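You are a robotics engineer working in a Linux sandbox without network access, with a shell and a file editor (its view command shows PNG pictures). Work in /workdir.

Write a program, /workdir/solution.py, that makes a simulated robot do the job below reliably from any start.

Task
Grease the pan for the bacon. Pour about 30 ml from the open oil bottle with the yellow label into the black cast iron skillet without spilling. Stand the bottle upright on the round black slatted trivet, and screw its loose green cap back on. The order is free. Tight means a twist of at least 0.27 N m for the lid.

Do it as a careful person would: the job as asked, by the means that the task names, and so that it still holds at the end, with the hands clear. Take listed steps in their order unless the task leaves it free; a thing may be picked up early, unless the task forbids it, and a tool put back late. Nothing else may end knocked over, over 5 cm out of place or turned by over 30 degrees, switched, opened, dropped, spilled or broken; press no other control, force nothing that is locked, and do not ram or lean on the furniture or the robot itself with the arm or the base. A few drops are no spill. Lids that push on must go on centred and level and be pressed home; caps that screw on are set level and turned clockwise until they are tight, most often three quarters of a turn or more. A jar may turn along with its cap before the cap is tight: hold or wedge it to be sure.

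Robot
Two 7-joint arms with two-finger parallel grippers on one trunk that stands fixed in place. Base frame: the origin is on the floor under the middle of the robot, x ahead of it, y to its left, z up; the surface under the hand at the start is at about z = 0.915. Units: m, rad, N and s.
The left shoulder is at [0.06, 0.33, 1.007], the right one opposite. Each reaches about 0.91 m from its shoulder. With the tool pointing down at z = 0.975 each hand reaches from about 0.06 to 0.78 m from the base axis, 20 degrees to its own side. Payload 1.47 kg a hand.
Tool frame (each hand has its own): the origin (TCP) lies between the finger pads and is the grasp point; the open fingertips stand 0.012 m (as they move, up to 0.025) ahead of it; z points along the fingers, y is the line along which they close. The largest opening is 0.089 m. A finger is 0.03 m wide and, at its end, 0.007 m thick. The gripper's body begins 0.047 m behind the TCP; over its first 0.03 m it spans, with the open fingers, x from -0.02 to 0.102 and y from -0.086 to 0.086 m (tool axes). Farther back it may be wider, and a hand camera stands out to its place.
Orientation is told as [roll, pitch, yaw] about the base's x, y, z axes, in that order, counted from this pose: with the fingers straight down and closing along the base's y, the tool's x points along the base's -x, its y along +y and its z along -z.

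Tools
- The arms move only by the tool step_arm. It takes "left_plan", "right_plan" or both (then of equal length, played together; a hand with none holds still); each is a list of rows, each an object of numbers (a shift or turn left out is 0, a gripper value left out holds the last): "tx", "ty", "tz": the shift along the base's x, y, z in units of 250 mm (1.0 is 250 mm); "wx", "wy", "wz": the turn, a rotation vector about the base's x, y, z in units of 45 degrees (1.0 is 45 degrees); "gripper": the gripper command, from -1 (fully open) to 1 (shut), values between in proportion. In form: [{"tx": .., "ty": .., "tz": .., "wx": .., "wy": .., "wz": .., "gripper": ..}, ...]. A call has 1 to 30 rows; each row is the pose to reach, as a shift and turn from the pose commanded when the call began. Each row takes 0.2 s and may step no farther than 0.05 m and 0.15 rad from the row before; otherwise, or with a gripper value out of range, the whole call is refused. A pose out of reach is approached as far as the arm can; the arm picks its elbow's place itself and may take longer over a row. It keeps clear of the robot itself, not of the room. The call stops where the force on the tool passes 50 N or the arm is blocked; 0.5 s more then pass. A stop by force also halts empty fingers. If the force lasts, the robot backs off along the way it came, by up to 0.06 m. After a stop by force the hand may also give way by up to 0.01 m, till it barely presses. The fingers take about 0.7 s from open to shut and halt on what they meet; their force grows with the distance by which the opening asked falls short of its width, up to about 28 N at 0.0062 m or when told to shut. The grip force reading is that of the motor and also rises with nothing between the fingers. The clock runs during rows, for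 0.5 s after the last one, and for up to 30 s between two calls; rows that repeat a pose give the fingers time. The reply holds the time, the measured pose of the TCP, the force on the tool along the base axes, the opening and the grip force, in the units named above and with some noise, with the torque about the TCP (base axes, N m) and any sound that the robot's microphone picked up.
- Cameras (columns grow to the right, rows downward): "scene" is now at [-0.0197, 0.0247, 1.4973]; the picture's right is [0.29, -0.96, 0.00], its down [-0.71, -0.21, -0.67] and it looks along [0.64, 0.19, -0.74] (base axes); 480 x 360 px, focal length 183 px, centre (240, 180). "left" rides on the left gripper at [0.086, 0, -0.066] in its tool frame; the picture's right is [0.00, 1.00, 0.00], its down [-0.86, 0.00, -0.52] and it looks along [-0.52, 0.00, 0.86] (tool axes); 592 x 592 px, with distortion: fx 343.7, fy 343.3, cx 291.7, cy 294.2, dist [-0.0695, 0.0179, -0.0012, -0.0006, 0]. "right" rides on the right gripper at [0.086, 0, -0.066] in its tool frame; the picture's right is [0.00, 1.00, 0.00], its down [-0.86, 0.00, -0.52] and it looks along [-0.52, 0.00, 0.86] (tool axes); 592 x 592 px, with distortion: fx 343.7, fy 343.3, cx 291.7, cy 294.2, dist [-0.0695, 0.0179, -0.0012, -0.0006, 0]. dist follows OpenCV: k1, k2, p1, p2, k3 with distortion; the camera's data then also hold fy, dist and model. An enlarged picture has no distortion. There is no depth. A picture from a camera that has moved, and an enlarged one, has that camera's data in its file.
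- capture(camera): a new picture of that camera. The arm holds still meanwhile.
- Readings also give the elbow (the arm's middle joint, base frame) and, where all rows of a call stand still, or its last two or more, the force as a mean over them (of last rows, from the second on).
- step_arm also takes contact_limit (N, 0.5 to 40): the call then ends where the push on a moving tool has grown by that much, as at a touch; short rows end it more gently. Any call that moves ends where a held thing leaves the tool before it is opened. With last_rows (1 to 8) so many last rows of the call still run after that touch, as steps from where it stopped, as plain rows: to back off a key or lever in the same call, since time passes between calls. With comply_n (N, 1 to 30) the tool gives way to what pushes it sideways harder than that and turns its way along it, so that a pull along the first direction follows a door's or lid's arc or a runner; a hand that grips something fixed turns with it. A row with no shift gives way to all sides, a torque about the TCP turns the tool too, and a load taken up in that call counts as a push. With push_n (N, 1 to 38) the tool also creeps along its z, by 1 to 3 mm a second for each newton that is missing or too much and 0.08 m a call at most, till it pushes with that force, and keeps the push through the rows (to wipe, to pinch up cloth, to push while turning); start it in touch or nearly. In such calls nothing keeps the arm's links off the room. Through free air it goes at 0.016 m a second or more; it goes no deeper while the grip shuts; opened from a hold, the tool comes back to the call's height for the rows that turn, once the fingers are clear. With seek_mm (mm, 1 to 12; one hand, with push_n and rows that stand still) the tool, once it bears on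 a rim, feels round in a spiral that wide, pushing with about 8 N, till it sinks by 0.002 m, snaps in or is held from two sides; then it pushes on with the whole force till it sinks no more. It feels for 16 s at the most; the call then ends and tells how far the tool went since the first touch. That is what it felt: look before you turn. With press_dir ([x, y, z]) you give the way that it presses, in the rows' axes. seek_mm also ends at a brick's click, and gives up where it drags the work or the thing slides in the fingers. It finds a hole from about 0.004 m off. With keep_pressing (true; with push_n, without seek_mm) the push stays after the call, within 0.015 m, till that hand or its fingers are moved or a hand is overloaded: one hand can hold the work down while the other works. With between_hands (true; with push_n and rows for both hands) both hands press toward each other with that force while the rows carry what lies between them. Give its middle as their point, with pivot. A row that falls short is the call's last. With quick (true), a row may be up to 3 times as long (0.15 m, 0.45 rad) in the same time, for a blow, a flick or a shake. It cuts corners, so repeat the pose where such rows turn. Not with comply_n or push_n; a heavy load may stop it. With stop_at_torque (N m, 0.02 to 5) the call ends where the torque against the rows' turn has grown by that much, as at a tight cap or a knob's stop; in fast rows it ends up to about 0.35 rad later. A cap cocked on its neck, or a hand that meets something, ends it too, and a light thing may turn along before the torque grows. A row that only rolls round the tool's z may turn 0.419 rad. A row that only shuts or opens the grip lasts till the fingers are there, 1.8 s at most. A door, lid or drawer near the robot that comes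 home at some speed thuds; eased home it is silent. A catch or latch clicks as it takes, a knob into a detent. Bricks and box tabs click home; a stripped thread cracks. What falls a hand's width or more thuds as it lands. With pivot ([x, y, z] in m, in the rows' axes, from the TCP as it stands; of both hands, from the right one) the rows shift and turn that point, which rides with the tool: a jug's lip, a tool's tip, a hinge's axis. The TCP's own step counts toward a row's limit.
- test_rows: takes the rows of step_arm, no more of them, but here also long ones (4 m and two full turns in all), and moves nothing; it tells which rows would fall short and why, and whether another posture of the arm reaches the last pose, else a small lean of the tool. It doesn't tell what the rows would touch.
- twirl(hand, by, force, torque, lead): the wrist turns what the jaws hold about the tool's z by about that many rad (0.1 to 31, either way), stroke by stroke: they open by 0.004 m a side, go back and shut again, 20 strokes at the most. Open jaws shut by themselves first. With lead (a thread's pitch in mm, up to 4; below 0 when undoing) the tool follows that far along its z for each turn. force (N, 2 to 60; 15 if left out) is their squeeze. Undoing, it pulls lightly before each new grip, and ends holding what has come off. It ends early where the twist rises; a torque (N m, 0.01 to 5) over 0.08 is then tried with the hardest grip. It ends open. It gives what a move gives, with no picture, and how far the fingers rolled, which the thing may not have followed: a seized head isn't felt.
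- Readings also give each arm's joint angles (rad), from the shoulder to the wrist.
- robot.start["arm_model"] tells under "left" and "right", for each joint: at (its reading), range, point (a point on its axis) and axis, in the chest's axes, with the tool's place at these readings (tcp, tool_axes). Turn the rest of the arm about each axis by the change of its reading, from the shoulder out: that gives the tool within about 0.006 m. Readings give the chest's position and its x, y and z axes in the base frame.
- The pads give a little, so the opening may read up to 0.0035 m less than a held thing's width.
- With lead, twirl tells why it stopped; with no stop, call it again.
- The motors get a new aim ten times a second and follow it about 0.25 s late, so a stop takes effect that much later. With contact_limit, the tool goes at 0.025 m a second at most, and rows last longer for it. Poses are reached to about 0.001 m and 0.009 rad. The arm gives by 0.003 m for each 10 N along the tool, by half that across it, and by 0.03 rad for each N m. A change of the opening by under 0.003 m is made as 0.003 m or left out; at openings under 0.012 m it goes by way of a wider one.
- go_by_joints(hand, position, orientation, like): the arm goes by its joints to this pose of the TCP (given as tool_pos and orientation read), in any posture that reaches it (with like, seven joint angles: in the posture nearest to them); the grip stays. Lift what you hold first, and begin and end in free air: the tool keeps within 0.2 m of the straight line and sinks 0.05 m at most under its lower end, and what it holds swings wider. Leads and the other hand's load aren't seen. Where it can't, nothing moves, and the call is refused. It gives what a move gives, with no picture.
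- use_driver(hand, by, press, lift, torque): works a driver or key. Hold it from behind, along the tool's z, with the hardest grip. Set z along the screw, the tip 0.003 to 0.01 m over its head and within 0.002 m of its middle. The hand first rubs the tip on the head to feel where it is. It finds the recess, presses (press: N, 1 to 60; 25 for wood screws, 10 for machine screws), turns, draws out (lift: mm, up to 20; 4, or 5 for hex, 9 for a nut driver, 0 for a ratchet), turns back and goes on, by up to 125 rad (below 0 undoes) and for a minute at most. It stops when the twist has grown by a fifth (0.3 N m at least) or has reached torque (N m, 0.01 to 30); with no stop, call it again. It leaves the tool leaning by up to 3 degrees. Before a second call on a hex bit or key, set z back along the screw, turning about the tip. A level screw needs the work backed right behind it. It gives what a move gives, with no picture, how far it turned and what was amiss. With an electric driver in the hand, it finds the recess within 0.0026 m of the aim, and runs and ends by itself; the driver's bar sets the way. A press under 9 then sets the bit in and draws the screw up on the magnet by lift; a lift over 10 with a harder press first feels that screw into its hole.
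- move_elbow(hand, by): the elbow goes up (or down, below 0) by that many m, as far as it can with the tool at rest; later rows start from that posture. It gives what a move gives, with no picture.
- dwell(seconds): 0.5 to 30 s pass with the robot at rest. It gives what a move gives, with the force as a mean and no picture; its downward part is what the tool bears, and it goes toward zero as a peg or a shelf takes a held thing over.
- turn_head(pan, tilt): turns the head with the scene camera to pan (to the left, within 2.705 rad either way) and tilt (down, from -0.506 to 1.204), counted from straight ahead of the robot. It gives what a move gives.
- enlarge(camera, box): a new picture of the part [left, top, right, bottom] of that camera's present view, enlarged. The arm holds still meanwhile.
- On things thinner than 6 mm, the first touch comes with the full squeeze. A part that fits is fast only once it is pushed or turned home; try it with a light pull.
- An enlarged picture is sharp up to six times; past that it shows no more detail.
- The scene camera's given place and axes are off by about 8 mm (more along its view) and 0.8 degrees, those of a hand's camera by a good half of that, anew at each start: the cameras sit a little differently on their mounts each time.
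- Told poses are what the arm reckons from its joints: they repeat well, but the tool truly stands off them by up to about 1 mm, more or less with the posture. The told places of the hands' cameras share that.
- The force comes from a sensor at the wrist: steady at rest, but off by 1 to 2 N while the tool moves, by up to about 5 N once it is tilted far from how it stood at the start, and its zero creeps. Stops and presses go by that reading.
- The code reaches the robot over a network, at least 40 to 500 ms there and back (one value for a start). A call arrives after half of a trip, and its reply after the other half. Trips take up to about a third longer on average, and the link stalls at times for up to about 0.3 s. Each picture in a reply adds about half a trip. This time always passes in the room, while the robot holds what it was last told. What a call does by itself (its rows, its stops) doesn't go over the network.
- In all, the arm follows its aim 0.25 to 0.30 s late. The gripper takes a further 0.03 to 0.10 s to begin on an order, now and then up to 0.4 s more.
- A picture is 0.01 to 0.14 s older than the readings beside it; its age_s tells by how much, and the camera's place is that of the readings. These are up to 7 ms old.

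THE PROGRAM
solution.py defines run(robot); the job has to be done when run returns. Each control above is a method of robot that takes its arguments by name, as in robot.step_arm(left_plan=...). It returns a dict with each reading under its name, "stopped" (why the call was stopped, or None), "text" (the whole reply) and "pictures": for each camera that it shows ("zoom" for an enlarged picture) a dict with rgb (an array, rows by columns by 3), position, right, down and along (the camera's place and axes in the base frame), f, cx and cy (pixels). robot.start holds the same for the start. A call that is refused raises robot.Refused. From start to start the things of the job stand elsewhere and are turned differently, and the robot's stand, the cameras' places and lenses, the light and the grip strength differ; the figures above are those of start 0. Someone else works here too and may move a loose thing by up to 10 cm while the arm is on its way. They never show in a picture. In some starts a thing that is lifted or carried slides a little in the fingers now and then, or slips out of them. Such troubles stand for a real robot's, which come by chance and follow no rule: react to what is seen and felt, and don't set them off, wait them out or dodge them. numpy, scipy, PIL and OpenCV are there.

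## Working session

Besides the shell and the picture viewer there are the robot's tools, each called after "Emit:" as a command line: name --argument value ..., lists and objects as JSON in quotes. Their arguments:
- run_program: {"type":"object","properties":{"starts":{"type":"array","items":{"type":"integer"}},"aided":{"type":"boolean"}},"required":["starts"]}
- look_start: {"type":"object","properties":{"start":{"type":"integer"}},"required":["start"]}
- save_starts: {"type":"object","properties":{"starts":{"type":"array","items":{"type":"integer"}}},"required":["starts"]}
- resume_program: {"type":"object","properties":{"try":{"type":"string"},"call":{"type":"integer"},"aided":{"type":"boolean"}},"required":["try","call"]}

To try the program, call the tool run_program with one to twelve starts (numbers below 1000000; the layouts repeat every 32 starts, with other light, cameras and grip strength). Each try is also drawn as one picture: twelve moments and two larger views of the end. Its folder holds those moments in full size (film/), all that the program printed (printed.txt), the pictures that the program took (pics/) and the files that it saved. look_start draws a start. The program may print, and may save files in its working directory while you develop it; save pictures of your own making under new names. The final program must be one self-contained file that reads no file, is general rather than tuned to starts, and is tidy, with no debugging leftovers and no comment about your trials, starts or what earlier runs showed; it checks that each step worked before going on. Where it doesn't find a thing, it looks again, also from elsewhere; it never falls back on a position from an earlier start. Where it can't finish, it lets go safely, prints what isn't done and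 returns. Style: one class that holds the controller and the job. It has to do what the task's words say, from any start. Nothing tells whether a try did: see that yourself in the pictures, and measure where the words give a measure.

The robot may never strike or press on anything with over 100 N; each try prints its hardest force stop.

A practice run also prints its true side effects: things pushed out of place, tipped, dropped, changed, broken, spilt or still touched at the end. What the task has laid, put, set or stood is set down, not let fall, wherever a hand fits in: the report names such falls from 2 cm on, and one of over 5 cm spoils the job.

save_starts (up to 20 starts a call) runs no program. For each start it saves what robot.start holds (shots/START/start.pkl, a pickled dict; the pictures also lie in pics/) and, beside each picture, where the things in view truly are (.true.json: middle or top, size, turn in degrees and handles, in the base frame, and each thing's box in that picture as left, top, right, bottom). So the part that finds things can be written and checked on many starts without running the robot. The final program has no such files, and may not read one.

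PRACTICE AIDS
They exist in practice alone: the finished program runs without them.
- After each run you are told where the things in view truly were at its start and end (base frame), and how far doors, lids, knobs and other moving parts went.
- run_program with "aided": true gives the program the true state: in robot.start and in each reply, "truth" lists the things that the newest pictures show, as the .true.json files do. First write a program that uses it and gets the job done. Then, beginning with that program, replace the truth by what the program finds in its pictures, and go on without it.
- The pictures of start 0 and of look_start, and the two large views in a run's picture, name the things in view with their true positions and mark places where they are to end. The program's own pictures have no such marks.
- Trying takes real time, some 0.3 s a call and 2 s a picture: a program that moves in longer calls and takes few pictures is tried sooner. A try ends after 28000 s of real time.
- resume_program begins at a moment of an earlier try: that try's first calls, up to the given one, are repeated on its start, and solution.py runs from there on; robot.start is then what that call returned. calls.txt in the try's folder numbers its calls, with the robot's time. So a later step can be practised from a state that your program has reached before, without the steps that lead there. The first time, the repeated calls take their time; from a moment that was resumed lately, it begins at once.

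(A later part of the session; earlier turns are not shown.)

```bash
cd /workdir; wc -l dev/job.py; sed -n 1,420p dev/job.py
```

```text
987 dev/job.py
"""Pour 30 ml of oil into the skillet, cap the bottle and stand it on the trivet.

The right hand holds the bottle from the side. The left hand watches the puddle in the
skillet and afterwards screws the cap on. Units are m, rad, N and s unless a name says otherwise.
"""
import warnings

import cv2
import numpy as np
from scipy.spatial.transform import Rotation

UP = np.array([0.0, 0.0, 1.0])
NOUGHT = np.zeros(3)
TOOL_DOWN = np.diag([-1.0, 1.0, -1.0])
CIRCLE = np.linspace(0, 2 * np.pi, 60, endpoint=False)
HALF_CIRCLE = np.linspace(-1.6, 1.6, 21)

# The robot.
SHOULDER = {"left": np.array([0.06, 0.33]), "right": np.array([0.06, -0.33])}
HAND_CAMERA = np.array([0.086, 0.0, -0.066])
FULL_OPENING = 0.0887
LEFT_DOWN_POSTURE = [0.0, -0.4, 0.0, 1.4, 0.0, 2.0, -2.0]
LEFT_SIDE_POSTURE = [0.0, -0.2, 0.0, 1.8, 1.4, 1.4, -1.7]
RIGHT_SIDE_POSTURE = [-0.5, -0.4, 0.0, 2.1, 1.4, 1.6, -1.9]
LEFT_REST = np.array([0.28, 0.42, 1.34])
LEFT_WAIT = np.array([0.44, 0.42, 1.3])
RIGHT_REST = np.array([0.44, -0.26, 1.32])
RIGHT_WAIT = np.array([0.42, -0.36, 1.15])
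# Outline of one open finger in the tool frame: each edge's ends and its outward direction.
FINGER_EDGES = [
    ((0.0145, 0.0524, 0.0115), (0.0145, 0.0524, -0.0015), (0.0, 1.0, 0.0)),
    ((0.0145, 0.0464, 0.0125), (0.0145, 0.0514, 0.0125), (0.7, 0.0, 0.7)),
    ((0.0125, 0.0444, 0.0120), (-0.0122, 0.0444, 0.0120), (0.0, -0.9, 0.4)),
    ((-0.0142, 0.0444, 0.0090), (-0.0142, 0.0444, -0.0330), (-0.4, -0.9, 0.0)),
]

# The things. Heights on the bottle count from its foot; the skillet's circles are (radius, z).
COUNTER = 0.915
TRIVET_TOP = 0.933
TRIVET_RADIUS = 0.09
PAN_RIM = (0.126, 0.972)
PAN_FLOOR = (0.098, 0.928)
BOTTLE_HEIGHT = 0.273
RING_HEIGHT = 0.2545
RING_RADIUS = 0.0177
CAP_HEIGHT = 0.018
CAP_RADIUS = 0.0183
CAP_AND_RING_HEIGHT = 0.0244

# The job.
GRIP_HEIGHT = 0.105
CARRY_Z = 1.15
CAP_GRIP_Z = COUNTER + 0.027
CAP_YAWS = (0.1, 0.1 + np.pi / 2)
TARGET_ML = 30.0
OIL_FILM = 0.0022
OIL_NEWTON_PER_ML = 0.009
OIL_ML_PER_DEGREE = 43.0
TIGHT_TWIST = 0.4


class Job:
    """The robot's controller, its perception and the steps of the job."""

    def __init__(self, robot):
        self.robot = robot
        self.state = dict(robot.start)
        self.mount = {hand: NOUGHT for hand in SHOULDER}
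        self.backdrop = {hand: robot.start["pictures"][hand]["rgb"].mean(2) for hand in SHOULDER}
        self.head_fix = np.eye(3)
        self.wide_view = {}
        self.trivet = None
        self.tare = 0.0
        self.bottle_held = False
        self.neck_in_hand = None
        self.cap_in_hand = None
        self.capped = False
        self.dry_tint = None
        self.poured_ml = 0.0

    # ---------------------------------------------------------------- geometry

    @staticmethod
    def at(point, z):
        return np.array([point[0], point[1], z])

    @staticmethod
    def apart(a, b):
        return float(np.hypot(a[0] - b[0], a[1] - b[1]))

    @staticmethod
    def downward(yaw):
        return Rotation.from_rotvec(yaw * UP).as_matrix() @ TOOL_DOWN

    @staticmethod
    def sideways(yaw, roll=0.0, pitch=0.0):
        """Tool axes with the fingers level along `yaw` and the camera on top."""
        ahead = np.array([np.cos(yaw), np.sin(yaw), 0.0])
        level = np.column_stack([UP, np.cross(ahead, UP), ahead])
        return level @ Rotation.from_euler("yz", [pitch, roll]).as_matrix()

    @staticmethod
    def heading(point):
        """The yaw at which the right arm comfortably holds a thing at `point` from the side."""
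        dx, dy = point[:2] - SHOULDER["right"]
        reach, hand, bend = np.hypot(dx, dy), 0.28, np.radians(48)
        wrist = np.sqrt(max(0.0, reach ** 2 - (hand * np.sin(bend)) ** 2)) - hand * np.cos(bend)
        wrist = np.clip(wrist, 0.34, 0.6)
        cosine = (reach ** 2 + hand ** 2 - wrist ** 2) / (2 * reach * hand)
        return np.arctan2(dy, dx) + np.arccos(np.clip(cosine, -1, 1))

    @staticmethod
    def arc(radius, z, angles=CIRCLE):
        return np.stack([radius * np.cos(angles), radius * np.sin(angles), np.full_like(angles, z)], -1)

    @staticmethod
    def lattice(spans, step):
        ticks = [step * np.arange(-round(span / step), round(span / step) + 1) for span in spans]
        return np.stack(np.meshgrid(*ticks, indexing="ij"), -1).reshape(-1, 3)

    def search(self, score, centre, spans, step, least, axes=np.eye(3)):
        """The best scoring point in a box round `centre`, found coarse to fine; None if it scores too little."""
        for _ in range(3):
            points = centre + self.lattice(spans, step) @ axes.T
            scores = score(points)
            centre, spans, step = points[scores.argmax()], step * np.sign(spans), step / 4
        return centre if scores.max() > least else None

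    # ---------------------------------------------------------------- motion

    def call(self, control, **arguments):
        reply = getattr(self.robot, control)(**arguments)
        self.state.update(reply)
        return reply

    def place(self, hand):
        return np.array(self.state[hand + "_tool_pos"])

    def axes(self, hand):
        return Rotation.from_euler("xyz", self.state[hand + "_orientation"]).as_matrix() @ TOOL_DOWN

    def rows(self, hand, steps, **options):
        """Play rows of (shift, rotation vector); returns why they were stopped, or None."""
        names = ("tx", "ty", "tz", "wx", "wy", "wz")
        plan = [dict(zip(names, np.r_[shift / 0.25, turn / (np.pi / 4)].tolist())) for shift, turn in steps]
        return self.call("step_arm", **{hand + "_plan": plan}, **options)["stopped"]

    def glide(self, hand, goal, axes=None, speed=0.14, spin=0.45, **options):
        """Go straight towards a pose with a soft start and end; returns why it stopped, or None."""
        shift = goal - self.place(hand)
        turn = NOUGHT if axes is None else Rotation.from_matrix(axes @ self.axes(hand).T).as_rotvec()
        count = max(2.0, np.linalg.norm(shift) / speed / 0.2, np.linalg.norm(turn) / spin / 0.2)
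        legs = int(np.ceil(count / 30))
        time = np.linspace(0, 1, int(np.ceil(count / legs)) + 1)[1:]
        steps = [(share * shift, share * turn) for share in (3 - 2 * time) * time ** 2 / legs]
        for _ in range(legs):
            stopped = self.rows(hand, steps, **options)
            if stopped:
                return stopped
        return None

    def move(self, hand, goal, axes=None, within=0.012, **options):
        """Go to a pose through free air, and make sure that the hand got there."""
        for _ in range(2):
            stopped = self.glide(hand, goal, axes, **options)
            if stopped:
                break
            if np.linalg.norm(self.place(hand) - goal) < within:
                return
        raise RuntimeError(f"the {hand} hand did not get to {np.round(goal, 2)}: {stopped or 'out of reach'}")

    def settle(self, hand, goal, axes):
        """Go to a pose as exactly as the arm can."""
        for _ in range(3):
            self.move(hand, goal, axes, speed=0.05)
            if self.apart(self.place(hand), goal) < 0.0006:
                return

    def rise(self, hand, z, **options):
        if self.place(hand)[2] < z - 0.008:
            self.move(hand, self.at(self.place(hand), z), within=0.03, **options)

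    def change_posture(self, hand, goal, axes, posture):
        orientation = Rotation.from_matrix(axes @ TOOL_DOWN).as_euler("xyz").tolist()
        for shift in ([0, 0, 0], [0.04, 0, 0], [0.04, 0.04, -0.02], [-0.04, 0, -0.02]):
            try:
                reply = self.call("go_by_joints", hand=hand, position=np.add(goal, shift).tolist(),
                                  orientation=orientation, like=posture)
            except self.robot.Refused:
                continue
            if not reply["stopped"]:
                return
        raise RuntimeError(f"the {hand} arm found no way to {np.round(goal, 2)}")

    def grip(self, hand, opening):
        """Drive the fingers to an opening; returns the one that they reach."""
        self.call("step_arm", **{hand + "_plan": [{"gripper": 1 - 2 * opening / FULL_OPENING}] * 4})
        return self.state[hand + "_width"]

    def weight(self, seconds=0.5):
        """The downward force that the bottle puts on the resting right hand."""
        return -self.call("dwell", seconds=seconds)["right_mean force"][2] - self.tare

    def withdraw_left(self, goal):
        """Take the left hand straight up off what it worked on, and then aside."""
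        self.rise("left", 1.26 if self.place("left")[2] > 1.15 else 1.1)
        self.move("left", self.at(goal, 1.27) - [0.0, 0.15, 0.0], within=0.05)
        self.move("left", goal, within=0.05)

    def rest_left(self):
        if self.axes("left")[2, 2] > -0.8:
            self.move("left", np.array([0.52, 0.42, 1.33]), within=0.05)
            self.change_posture("left", LEFT_REST, self.downward(0.6), LEFT_DOWN_POSTURE)
        elif self.apart(self.place("left"), LEFT_REST) > 0.07:
            self.withdraw_left(LEFT_REST)

    def rest_right(self):
        if np.linalg.norm(self.place("right") - RIGHT_REST) > 0.07:
            self.rise("right", RIGHT_REST[2])
            self.move("right", RIGHT_REST, self.sideways(1.3), within=0.04, speed=0.12)

    def get_ready(self):
        """Bring both hands up and out of the head's view, the right one pointing sideways, and look round."""
        self.change_posture("left", LEFT_REST, self.downward(0.6), LEFT_DOWN_POSTURE)
        self.move("right", np.array([0.35, -0.3, 1.35]), self.downward(0.0), within=0.04)
        self.change_posture("right", RIGHT_REST, self.sideways(1.3), RIGHT_SIDE_POSTURE)
        self.trivet = self.find_trivet()

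    # ---------------------------------------------------------------- cameras

    def stance(self, camera):
        return np.array(self.state["head pan, tilt" if camera == "scene" else camera + "_joint angles"])

    def view(self, camera, box=None):
        """A new picture, with the camera's place and axes corrected for its mount."""
        if box is None:
            view = self.wide_view[camera] = dict(self.robot.capture(camera=camera)["pictures"][camera])
        else:
            view = dict(self.robot.enlarge(camera=camera, box=box)["pictures"]["zoom"])
        view["axes"] = np.array([view["right"], view["down"], view["along"]], float)
        view["eye"] = np.array(view["position"], float)
        view["camera"], view["stance"] = camera, self.stance(camera)
        if camera == "scene":
            view["axes"] = self.head_fix @ view["axes"]
            return view
        if box is None and self.state[camera + "_width"] > FULL_OPENING - 0.001:
            self.calibrate_hand_camera(camera, view)
        view["eye"] = view["eye"] + self.axes(camera) @ self.mount[camera]
        return view

    def calibrate_hand_camera(self, hand, view):
        """Find how far the camera sits off its told place from the outline of the open fingers."""
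        self.backdrop[hand] = np.maximum(self.backdrop[hand], view["rgb"].mean(2))
        image = cv2.GaussianBlur(self.backdrop[hand].astype(np.float32), (0, 0), 1.5)
        edge = np.concatenate([np.linspace(a, b, 10) for a, b, _ in FINGER_EDGES])
        out = 0.0008 * np.repeat([normal for _, _, normal in FINGER_EDGES], 10, axis=0)
        edge, out = (np.r_[half, half * [1, -1, 1]] for half in (edge, out))
        place, axes = self.place(hand), self.axes(hand)

        def contrast(offsets):
            outer, inner = (self.sample(view, image, place + (edge + side - offsets[:, None]) @ axes.T)
                            for side in (out, -out))
            return (outer - inner).mean(1)

        offset = self.search(contrast, NOUGHT, [0.0135] * 3, 0.0015, 25)
        if offset is not None:
            self.mount[hand] = offset

    def calibrate_head(self, view, seen, true):
        """Turn the head camera's axes so that a point seen at `seen` lies where it truly is."""
        a, b = (view["axes"] @ (p - view["eye"]) / np.linalg.norm(p - view["eye"]) for p in (seen, true))
        self.head_fix = Rotation.from_rotvec(np.cross(b, a)).as_matrix() @ self.head_fix

    def look(self, pan, tilt=0.75):
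        """Turn the head and take its picture."""
        if np.abs(self.stance("scene") - [pan, tilt]).max() > 0.02:
            self.call("turn_head", pan=float(pan), tilt=float(tilt))
        return self.view("scene")

    def views(self):
        """Pictures of the counter from ever new directions, for a thing that is not found yet."""
        for pan, tilt in ((0.0, 0.75), (0.45, 0.8), (-0.45, 0.8)):
            yield self.look(pan, tilt)
        yield self.view("left")
        yield self.view("right")
        yield self.look(0.0, 0.9)

    def close_up(self, camera, point, reach):
        """An enlarged picture that shows at least `reach` round a point."""
        def box_in(view):
            height, width = view["rgb"].shape[:2]
            half = reach * view["f"] / np.linalg.norm(point - view["eye"]) * np.array([width / height, 1])
            middle = self.project(view, point)
            box = np.r_[middle - half, middle + half]
            return box, np.clip(box, 0, [width, height] * 2)

        wide = self.wide_view.get(camera)
        if wide is None or np.abs(wide["stance"] - self.stance(camera)).max() > 0.01:
            wide = self.view(camera)
        wanted, box = box_in(wide)
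        if camera == "scene" and (wanted != box).any():
            dx, dy, dz = point - wide["eye"]
            wanted, box = box_in(self.look(np.arctan2(dy, dx), min(1.2, np.arctan2(-dz, np.hypot(dx, dy)))))
        return self.view(camera, box.round().astype(int).tolist() if (box[2:] - box[:2]).min() > 8 else None)

    @staticmethod
    def project(view, points):
        local = (points - view["eye"]) @ view["axes"].T
        depth = np.maximum(local[..., 2], 1e-3)
        x, y = np.clip(local[..., 0] / depth, -3, 3), np.clip(local[..., 1] / depth, -3, 3)
        if view.get("dist") is not None:
            k1, k2, p1, p2, k3 = view["dist"]
            r = x * x + y * y
            gain = 1 + r * (k1 + r * (k2 + r * k3))
            x, y = (x * gain + 2 * p1 * x * y + p2 * (r + 2 * x * x),
                    y * gain + 2 * p2 * x * y + p1 * (r + 2 * y * y))
        return np.stack([view["f"] * x + view["cx"], view.get("fy", view["f"]) * y + view["cy"]], -1)

    def sample(self, view, image, points):
        """The image's values where a table of points appears in it; zero outside the picture."""
        pixels = self.project(view, points).astype(np.float32)
        image = image.astype(np.float32)
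        return np.concatenate([cv2.remap(image, part[..., 0], part[..., 1], cv2.INTER_LINEAR)
                               for part in np.array_split(pixels, len(pixels) // 20000 + 1)])

    @staticmethod
    def smooth(view, blur):
        return cv2.GaussianBlur(view["rgb"].astype(np.float32), (0, 0), blur)

    def balanced(self, view):
        """The picture's colours as shares of the white counter's."""
        image = self.smooth(view, 0.8)
        strip = [0.45, 0.0, COUNTER] + self.lattice([0.12, 0.4, 0], 0.01)
        colours = self.sample(view, image, strip[:, None])[:, 0]
        colours = colours[colours.min(1) > 0]
        if len(colours) < 20:
            colours = image.reshape(-1, 3)
        bright = colours[colours.mean(1) >= np.percentile(colours.mean(1), 60)]
        return image / np.maximum(np.median(bright, axis=0), 1)

    def greenness(self, view, blur):
        red, green, blue = np.log(self.smooth(view, 0.7) + 12).transpose(2, 0, 1)
        return cv2.GaussianBlur(np.clip(5 * (green - np.maximum(red, blue) - 0.03), 0, 1), (0, 0), blur)

    # ---------------------------------------------------------------- perception

    def fit_ring(self, view, centre, spans, axes=np.eye(3)):
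        """The middle of the thin green ring on the open bottle's neck, whose axis is `axes`' z, or None."""
        image = self.greenness(view, 0.0005 * view["f"] / np.linalg.norm(centre - view["eye"]))
        eye = (view["eye"] - centre) @ axes
        up, front = np.sign(eye[2]), np.arctan2(eye[1], eye[0]) + HALF_CIRCLE
        bands = (np.concatenate([self.arc(RING_RADIUS, z, front) for z in (-0.001, 0.0, 0.001)]),
                 self.arc(RING_RADIUS + 0.004, -0.005 * up, front), self.arc(RING_RADIUS - 0.004, 0.006 * up, front))

        def match(points):
            ring, below, above = (self.sample(view, image, points[:, None] + band @ axes.T).mean(1) for band in bands)
            return ring - np.maximum(below, above)

        return self.search(match, centre, spans, 0.002, 0.45 if view["camera"] == "scene" else 0.17, axes)

    def fit_cap(self, view, centre, spans, axes=np.eye(3), height=CAP_HEIGHT):
        """The middle of a green cylinder with the cap's outline, seen from above, or None."""
        pixel = np.linalg.norm(centre - view["eye"]) / view["f"]
        image, margin = self.greenness(view, 0.0009 / pixel), max(0.0015, pixel)

        def match(points):
            eye = (view["eye"] - points.mean(0)) @ axes
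            front = np.arctan2(eye[1], eye[0]) + HALF_CIRCLE
            outlines = (np.r_[self.arc(CAP_RADIUS + grow, -height / 2 - grow, front),
                              self.arc(CAP_RADIUS - 0.0017 + grow, height / 2 - 0.0005 + grow, front + np.pi)]
                        for grow in (-margin, margin))
            inside, outside = (self.sample(view, image, points[:, None] + line @ axes.T) for line in outlines)
            return (inside - outside).mean(1)

        return self.search(match, centre, spans, 1.5 * margin, 0.52, axes)

    def neck_height(self):
        """How high over the bottle's foot the middle of the green on its neck is."""
        return RING_HEIGHT + (0.01 if self.capped else 0.0)

    def fit_neck(self, view, centre, spans, axes=np.eye(3)):
        if self.capped:
            return self.fit_cap(view, centre, spans, axes, CAP_AND_RING_HEIGHT)
        return self.fit_ring(view, centre, spans, axes)

    def fit_standing_neck(self, view, near, reach, surface=COUNTER):
        return self.fit_neck(view, self.at(near, surface + self.neck_height()), [reach, reach, 0])

    def see_neck(self, near, surface=COUNTER):
        """The standing bottle's neck as the head sees it near a place, or None; and the picture."""
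        view = self.close_up("scene", self.at(near, surface + RING_HEIGHT), 0.07)
        return self.fit_standing_neck(view, near, 0.04, surface), view

    def bottle_candidates(self, view):
        """Places on the counter with amber oil under and over a bright label, best first."""
        colours = self.balanced(view)
        red, _, blue = np.log(colours + 0.06).transpose(2, 0, 1)
        amber = np.clip(3 * (red - blue) - 0.2, 0, 1) * (colours.mean(2) < 0.7)
        label = np.clip(4 * (colours[..., 1] - 0.35), 0, 1)
        counter = np.clip(4 * (colours[..., 2] - 0.4), 0, 1)
        places = [0.47, 0.05, COUNTER] + self.lattice([0.32, 0.55, 0], 0.005)
        towards = view["eye"] - places
        front = np.arctan2(towards[:, 1], towards[:, 0])[:, None] + np.linspace(-1, 1, 7)

        def band(image, radius, heights):
            return np.mean([self.sample(view, image, places[:, None] + self.arc(radius, z, front)).mean(1)
                            for z in heights], axis=0)

        scores = (band(counter, 0.05, [0.0]) * band(amber, 0.036, [0.012, 0.022, 0.032])
                  * band(label, 0.037, [0.06, 0.08, 0.1, 0.115]) * band(amber, 0.036, [0.14, 0.15]))
        candidates = []
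        while len(candidates) < 3 and scores.max() > 0.1:
            candidates.append(places[scores.argmax()])
            scores[np.linalg.norm(places - candidates[-1], axis=1) < 0.06] = 0
        return candidates

    def find_bottle(self):
        for view in self.views():
            for place in self.bottle_candidates(view):
                neck, _ = self.see_neck(place)
```

```bash
cd /workdir; sed -n 420,720p dev/job.py
```

```text
                neck, _ = self.see_neck(place)
                if neck is not None:
                    return neck
        raise RuntimeError("no standing oil bottle was found")

    def find_cap(self):
        for view in self.views():
            cap = self.fit_cap(view, np.array([0.44, 0.0, COUNTER + CAP_HEIGHT / 2]), [0.3, 0.5, 0])
            if cap is not None:
                return cap
        raise RuntimeError("the cap was not found")

    def fit_trivet(self, view, centre, spans, least):
        """The middle of a black disc of the trivet's size on the bright counter, or None."""
        colours = self.balanced(view)
        dark = np.clip(5 * (0.6 - colours.mean(2)), 0, 1)
        black = dark * np.clip(10 * (0.2 - colours[..., 0] + colours[..., 2]), 0, 1)
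        slats = np.concatenate([self.arc(share * TRIVET_RADIUS, 0.0, CIRCLE[::2]) for share in (0.35, 0.65, 0.9)])
        bands = ((black, self.arc(TRIVET_RADIUS - 0.005, 0.0)), (dark, self.arc(TRIVET_RADIUS + 0.011, 0.0)),
                 (black, slats))

        def match(points):
            rim, beside, inside = (self.sample(view, image, points[:, None] + band) for image, band in bands)
            return (rim * (1 - beside)).mean(1) * inside.mean(1)

        return self.search(match, self.at(centre, TRIVET_TOP - 0.005), spans, 0.008, least)

    def find_trivet(self):
        for view in self.views():
            trivet = self.fit_trivet(view, [0.47, -0.1], [0.3, 0.55, 0], 0.5)
            if trivet is not None:
                return trivet
        raise RuntimeError("the trivet was not found")

    def fit_pan(self, view, centre, reach, least):
        """The skillet's middle from the faint edges of its rim and of its floor, or None."""
        image = np.log(self.smooth(view, 1.2).mean(2) + 10)
        gx, gy = cv2.Sobel(image, cv2.CV_32F, 1, 0) / 8, cv2.Sobel(image, cv2.CV_32F, 0, 1) / 8
        field = np.dstack([gx * gx - gy * gy, 2 * gx * gy]) / (gx * gx + gy * gy + 1e-4)[..., None]
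        field = cv2.GaussianBlur(field, (0, 0), 1.2)

        def match(points):
            total = 0.0
            for (radius, z), share in ((PAN_RIM, 0.6), (PAN_FLOOR, 0.4)):
                circle = points[:, None] + self.arc(radius, z - PAN_FLOOR[1])
                pixels = self.project(view, circle)
                tangent = np.roll(pixels, 1, axis=1) - np.roll(pixels, -1, axis=1)
                tx, ty = (tangent / (np.linalg.norm(tangent, axis=2, keepdims=True) + 1e-9)).transpose(2, 0, 1)
                seen = self.sample(view, field, circle)
                total = total + share * (seen[..., 0] * (ty * ty - tx * tx) - 2 * seen[..., 1] * tx * ty).mean(1)
            return total

        return self.search(match, self.at(centre, PAN_FLOOR[1]), [reach, reach, 0], 0.003, least)

    def find_pan(self):
        self.look(0.0)
        for middle in ([0.8, -0.08], [0.8, 0.08], [0.8, -0.24], [0.95, -0.08]):
            pan = self.fit_pan(self.close_up("scene", self.at(middle, 0.95), 0.22), middle, 0.24, 0.22)
            if pan is not None:
                return pan
        return self.watch_pan(np.array([0.8, -0.08, PAN_FLOOR[1]]))

    def find_free_spot(self):
        """A place of bare counter, well away from its edge and other things, that both hands reach."""
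        for view in self.views():
            places = [0.44, 0.1, COUNTER] + self.lattice([0.3, 0.3, 0], 0.005)
            bare = self.sample(view, self.balanced(view).min(2), places.reshape(121, 121, 3)) > 0.45
            room = cv2.distanceTransform(np.pad(bare, 1).astype(np.uint8), cv2.DIST_L2, 5)
            room = 0.005 * room[1:-1, 1:-1].ravel()
            usable = (room > 0.07) & (np.linalg.norm(places[:, :2] - SHOULDER["left"], axis=1) < 0.46)
            if usable.any():
                merit = np.minimum(room, 0.12) - 0.3 * np.linalg.norm(places[:, :2] - [0.41, 0.1], axis=1)
                return places[np.where(usable, merit, -np.inf).argmax()]
        raise RuntimeError("no free place was found on the counter")

    # ---------------------------------------------------------------- the bottle

    def right_yaw(self):
        x, y, _ = self.axes("right")[:, 2]
        return np.arctan2(y, x)

    def tilt(self):
        return np.arccos(np.clip(self.axes("right")[2, 0], -1, 1))

    def slide(self):
        """How far the bottle has slid down in the fingers."""
        return max(0.0, self.neck_height() - GRIP_HEIGHT - np.linalg.norm(self.neck_in_hand))

    def reach_bottle(self):
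        """Bring the open right hand round the bottle; False if the bottle was not where it was seen."""
        self.rest_right()
        seen = self.find_bottle()
        axes = self.sideways(self.heading(seen))
        ahead = axes[:, 2]
        self.move("right", self.at(seen, 1.32) - 0.13 * ahead, axes, within=0.04)
        self.move("right", self.at(seen, 1.2) - 0.12 * ahead, axes)
        view, mount = self.view("right"), self.mount["right"]
        neck = self.fit_standing_neck(view, seen, 0.05)
        if neck is None:
            return False
        stand_off = self.at(neck, COUNTER + GRIP_HEIGHT) - 0.085 * ahead
        if self.glide("right", stand_off, axes, speed=0.04, contact_limit=6):
            return False
        # Down here the fingers stand out against the counter, which gives the best calibration.
        self.view("right")
        view["eye"] = view["eye"] + axes @ (self.mount["right"] - mount)
        neck = self.fit_standing_neck(view, neck, 0.015)
        if neck is None:
            return False
        middle = self.at(neck, COUNTER + GRIP_HEIGHT)
        self.settle("right", middle - 0.07 * ahead, axes)
        again, head_view = self.see_neck(seen)
        if again is not None and self.apart(again, seen) < 0.004:
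            self.calibrate_head(head_view, again, neck)
            if not self.glide("right", middle - 0.002 * ahead, axes, speed=0.04, contact_limit=5):
                again, _ = self.see_neck(neck)
                if again is not None and self.apart(again, middle) < 0.012:
                    return True
        self.move("right", stand_off, axes, speed=0.05)
        return False

    def shut_on_bottle(self):
        self.tare += self.weight()
        self.bottle_held = 0.06 < self.grip("right", 0.0) < 0.085
        self.neck_in_hand = np.array([self.neck_height() - GRIP_HEIGHT, 0.0, 0.002])
        if not self.bottle_held:
            self.release_bottle()
        return self.bottle_held

    def release_bottle(self):
        """Open the right hand and draw it back from the bottle."""
        self.grip("right", FULL_OPENING)
        self.bottle_held = False
        back = -0.09 * self.sideways(self.right_yaw())[:, 2]
        self.move("right", self.place("right") + back, speed=0.06, within=0.03)

    def check_hold(self, camera="scene"):
        """See where the bottle now sits in the fingers; if its body has left them, let go and return False."""
        place, axes = self.place("right"), self.axes("right")
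        if self.state["right_width"] < 0.06:
            if self.state["right_width"] > 0.02 and self.weight() > 2.5:
                self.glide("right", self.at(place, COUNTER + 0.16), speed=0.02, contact_limit=5)
            self.release_bottle()
            return False
        expected = place + axes @ (self.neck_in_hand - [0.015, 0, 0])
        for reach in (0.04, 0.09):
            view = self.close_up(camera, expected, reach + 0.04)
            neck = self.fit_neck(view, expected, [0, reach, reach], axes[:, [1, 2, 0]])
            if neck is not None:
                self.neck_in_hand = (neck - place) @ axes
                break
        return True

    def take_bottle(self):
        """Grip the bottle and lift it; where it slides in the fingers, set it down and grip it anew."""
        for attempt in range(8):
            if self.bottle_held or (self.reach_bottle() and self.shut_on_bottle()):
                self.glide("right", self.at(self.place("right"), CARRY_Z), speed=0.06)
                if not self.check_hold():
                    continue
                if self.slide() < 0.014 + 0.003 * attempt:
                    return
                self.set_down(COUNTER)
                self.grip_anew()
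        raise RuntimeError("the bottle could not be picked up")

    def carry(self, place, yaw=None):
        """Carry the upright bottle over a place."""
        height = CARRY_Z + self.slide()
        self.rise("right", height, speed=0.06)
        axes = self.sideways(self.heading(place) if yaw is None else yaw)
        self.move("right", self.at(place, height), axes, speed=0.12)
        if not self.check_hold():
            raise RuntimeError("the bottle slipped out of the hand on the way")

    def set_down(self, surface):
        """Lower the bottle, plumb, until the surface under it bears it."""
        lean = np.arctan2(self.neck_in_hand[2], self.neck_in_hand[0])
        axes = self.sideways(self.right_yaw(), pitch=lean if abs(lean) > 0.07 else 0.0)
        lowest = self.at(self.place("right"), surface + GRIP_HEIGHT - 0.008)
        if self.place("right")[2] > lowest[2] + self.slide() + 0.06:
            self.move("right", lowest + (self.slide() + 0.05) * UP, axes, speed=0.08)
        for _ in range(3):
            self.glide("right", lowest, axes, speed=0.02, contact_limit=5)
            if self.lower_until(2.0):
                gap = self.place("right")[2] - surface - GRIP_HEIGHT
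                if gap < 0.008 or (self.check_hold() and gap - self.slide() < 0.012):
                    return
                break
        raise RuntimeError("the bottle found no proper footing")

    def lower_until(self, weight):
        """Lower the right hand by hairs until it bears less than `weight`; False if it does not."""
        for _ in range(5):
            excess = self.weight() - weight
            if excess < 0:
                return True
            self.rows("right", [(-min(0.004, 0.0006 + excess / 3000) * UP, NOUGHT)] * 2)
        return False

    def grip_anew(self):
        """Let the bottle stand on the counter by itself for a moment, then hold it at the proper height."""
        self.grip("right", FULL_OPENING)
        self.bottle_held = False
        place, axes = self.place("right"), self.sideways(self.right_yaw())
        neck, _ = self.see_neck(place)
        ahead = 0.0 if neck is None else np.clip((neck - place) @ axes[:, 2] - 0.002, -0.02, 0.02)
        goal = self.at(place, COUNTER + GRIP_HEIGHT) + (ahead if abs(ahead) > 0.005 else 0.0) * axes[:, 2]
        self.move("right", goal, axes, speed=0.04)
        return self.shut_on_bottle()

    def stand_upright(self):
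        if self.bottle_held:
            goal, yaw = self.at(self.place("right"), CARRY_Z + self.slide()), self.right_yaw()
            for roll in (0.5, 0.0):
                if self.tilt() > roll + 0.2:
                    self.move("right", goal, self.sideways(yaw, roll), spin=0.3)

    # ---------------------------------------------------------------- pouring

    @staticmethod
    def pouring_yaw(pan):
        """The right hand's yaw at the skillet: across the robot, as far as the arm's reach allows."""
        for yaw in np.radians([68, 60, 52, 44]):
            ahead, aside = np.array([np.cos(yaw), np.sin(yaw)]), np.array([np.sin(yaw), -np.cos(yaw)])
            if np.linalg.norm(pan[:2] - 0.17 * aside - 0.25 * ahead - SHOULDER["right"]) < 0.63:
                break
        return yaw

    def pouring_place(self, pan, yaw):
        """Where the hand has to be for the tilted bottle's mouth to hang over the skillet's middle."""
        neck = self.neck_in_hand
        mouth = neck * (1 + (BOTTLE_HEIGHT - RING_HEIGHT) / np.linalg.norm(neck))
        return self.at(pan - self.sideways(yaw, np.radians(82)) @ mouth, 1.11)

    def watch_pan(self, pan):
        """Point the left camera at the skillet from beside the bottle; returns the skillet's middle."""
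        for bearing, slope, distance in ((110, 48, 0.5), (116, 44, 0.55), (104, 52, 0.46)):
            bearing, slope = np.radians([bearing, slope])
            axes = self.sideways(bearing - np.radians(170), pitch=np.radians(34) - slope)
            eye = pan + distance * self.arc(np.cos(slope), np.sin(slope), np.array([bearing]))[0]
            if self.axes("left")[2, 2] < -0.8:
                self.change_posture("left", [0.52, 0.42, 1.33], axes, LEFT_SIDE_POSTURE)
            self.move("left", eye - axes @ HAND_CAMERA, axes, within=0.1)
            for reach in (0.08, 0.19):
                seen = self.fit_pan(self.close_up("left", pan + 0.02 * UP, reach + 0.09), pan, reach, 0.38)
                if seen is not None:
                    return seen
        raise RuntimeError("the skillet was not found")

    def aim(self, pan, yaw):
        """Bring the tilted bottle's mouth over the skillet, as both are now; returns the skillet's middle."""
        for _ in range(4):
            if not self.check_hold("left"):
                break
            seen = self.fit_pan(self.close_up("left", pan + 0.02 * UP, 0.17), pan, 0.12, 0.36)
            pan = self.watch_pan(pan) if seen is None else seen
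            place = self.pouring_place(pan, yaw)
            if self.apart(place, self.place("right")) < 0.012:
                return pan
            self.move("right", place, speed=0.04)
        raise RuntimeError("the bottle's mouth could not be brought over the skillet")

    def floor_tint(self, pan, yaw):
        """The skillet's middle, and how yellow its floor is in a plan of 1 mm a pixel. Aims anew if it was moved."""
        for _ in range(3):
            view = self.close_up("left", pan + 0.02 * UP, 0.15)
            seen = self.fit_pan(view, pan, 0.012, 0.28)
            if seen is not None and self.apart(seen, pan) < 0.008:
                plan = (pan + self.lattice([0.11, 0.11, 0], 0.001)).reshape(221, 221, 3)
                colours = cv2.GaussianBlur(self.sample(view, view["rgb"], plan), (0, 0), 2)
                return pan, np.log(colours[..., :2].mean(2) + 3) - np.log(colours[..., 2] + 3)
            pan = self.aim(pan, yaw)
        raise RuntimeError("the skillet was lost from sight")

    def puddle_ml(self, tint):
        """The oil in the skillet: the area that has turned yellow, times the film's depth."""
        radius = np.hypot(*np.mgrid[-110:111, -110:111]) / 1000
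        change = tint - self.dry_tint
        change -= np.median(change[(radius > PAN_FLOOR[0] - 0.008) & (radius < 0.11)])
        wet = ((change > 0.13) & (radius < PAN_FLOOR[0])).astype(np.uint8)
        outlines, _ = cv2.findContours(cv2.morphologyEx(wet, cv2.MORPH_OPEN, np.ones((5, 5), np.uint8)),
                                       cv2.RETR_EXTERNAL, cv2.CHAIN_APPROX_SIMPLE)
        return OIL_FILM * max((cv2.contourArea(cv2.convexHull(outline)) for outline in outlines), default=0.0)

    def dose(self, steeper, seconds):
        """Tip the bottle to a little more than last time, hold it there, and tip it back."""
        back = np.radians(3)
        top = back + steeper
        angles = [top / 2] + [top] * (1 + round(seconds / 0.2)) + [top - back / 2, top - back]
        axis = self.axes("right")[:, 2]
        if self.rows("right", [(NOUGHT, angle * axis) for angle in angles]):
            raise RuntimeError("the pouring hand was stopped")

    def meter_oil(self, pan, yaw, steepest):
        """Pour in short doses, each sized by what the one before added to the puddle; True once it is enough."""
        full_weight = self.weight(1.0) + OIL_NEWTON_PER_ML * self.poured_ml
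        pan, tint = self.floor_tint(pan, yaw)
        if self.poured_ml < 0.5:
            self.dry_tint = tint
        steeper, seconds, flowing = 0.0, 1.0, False
```

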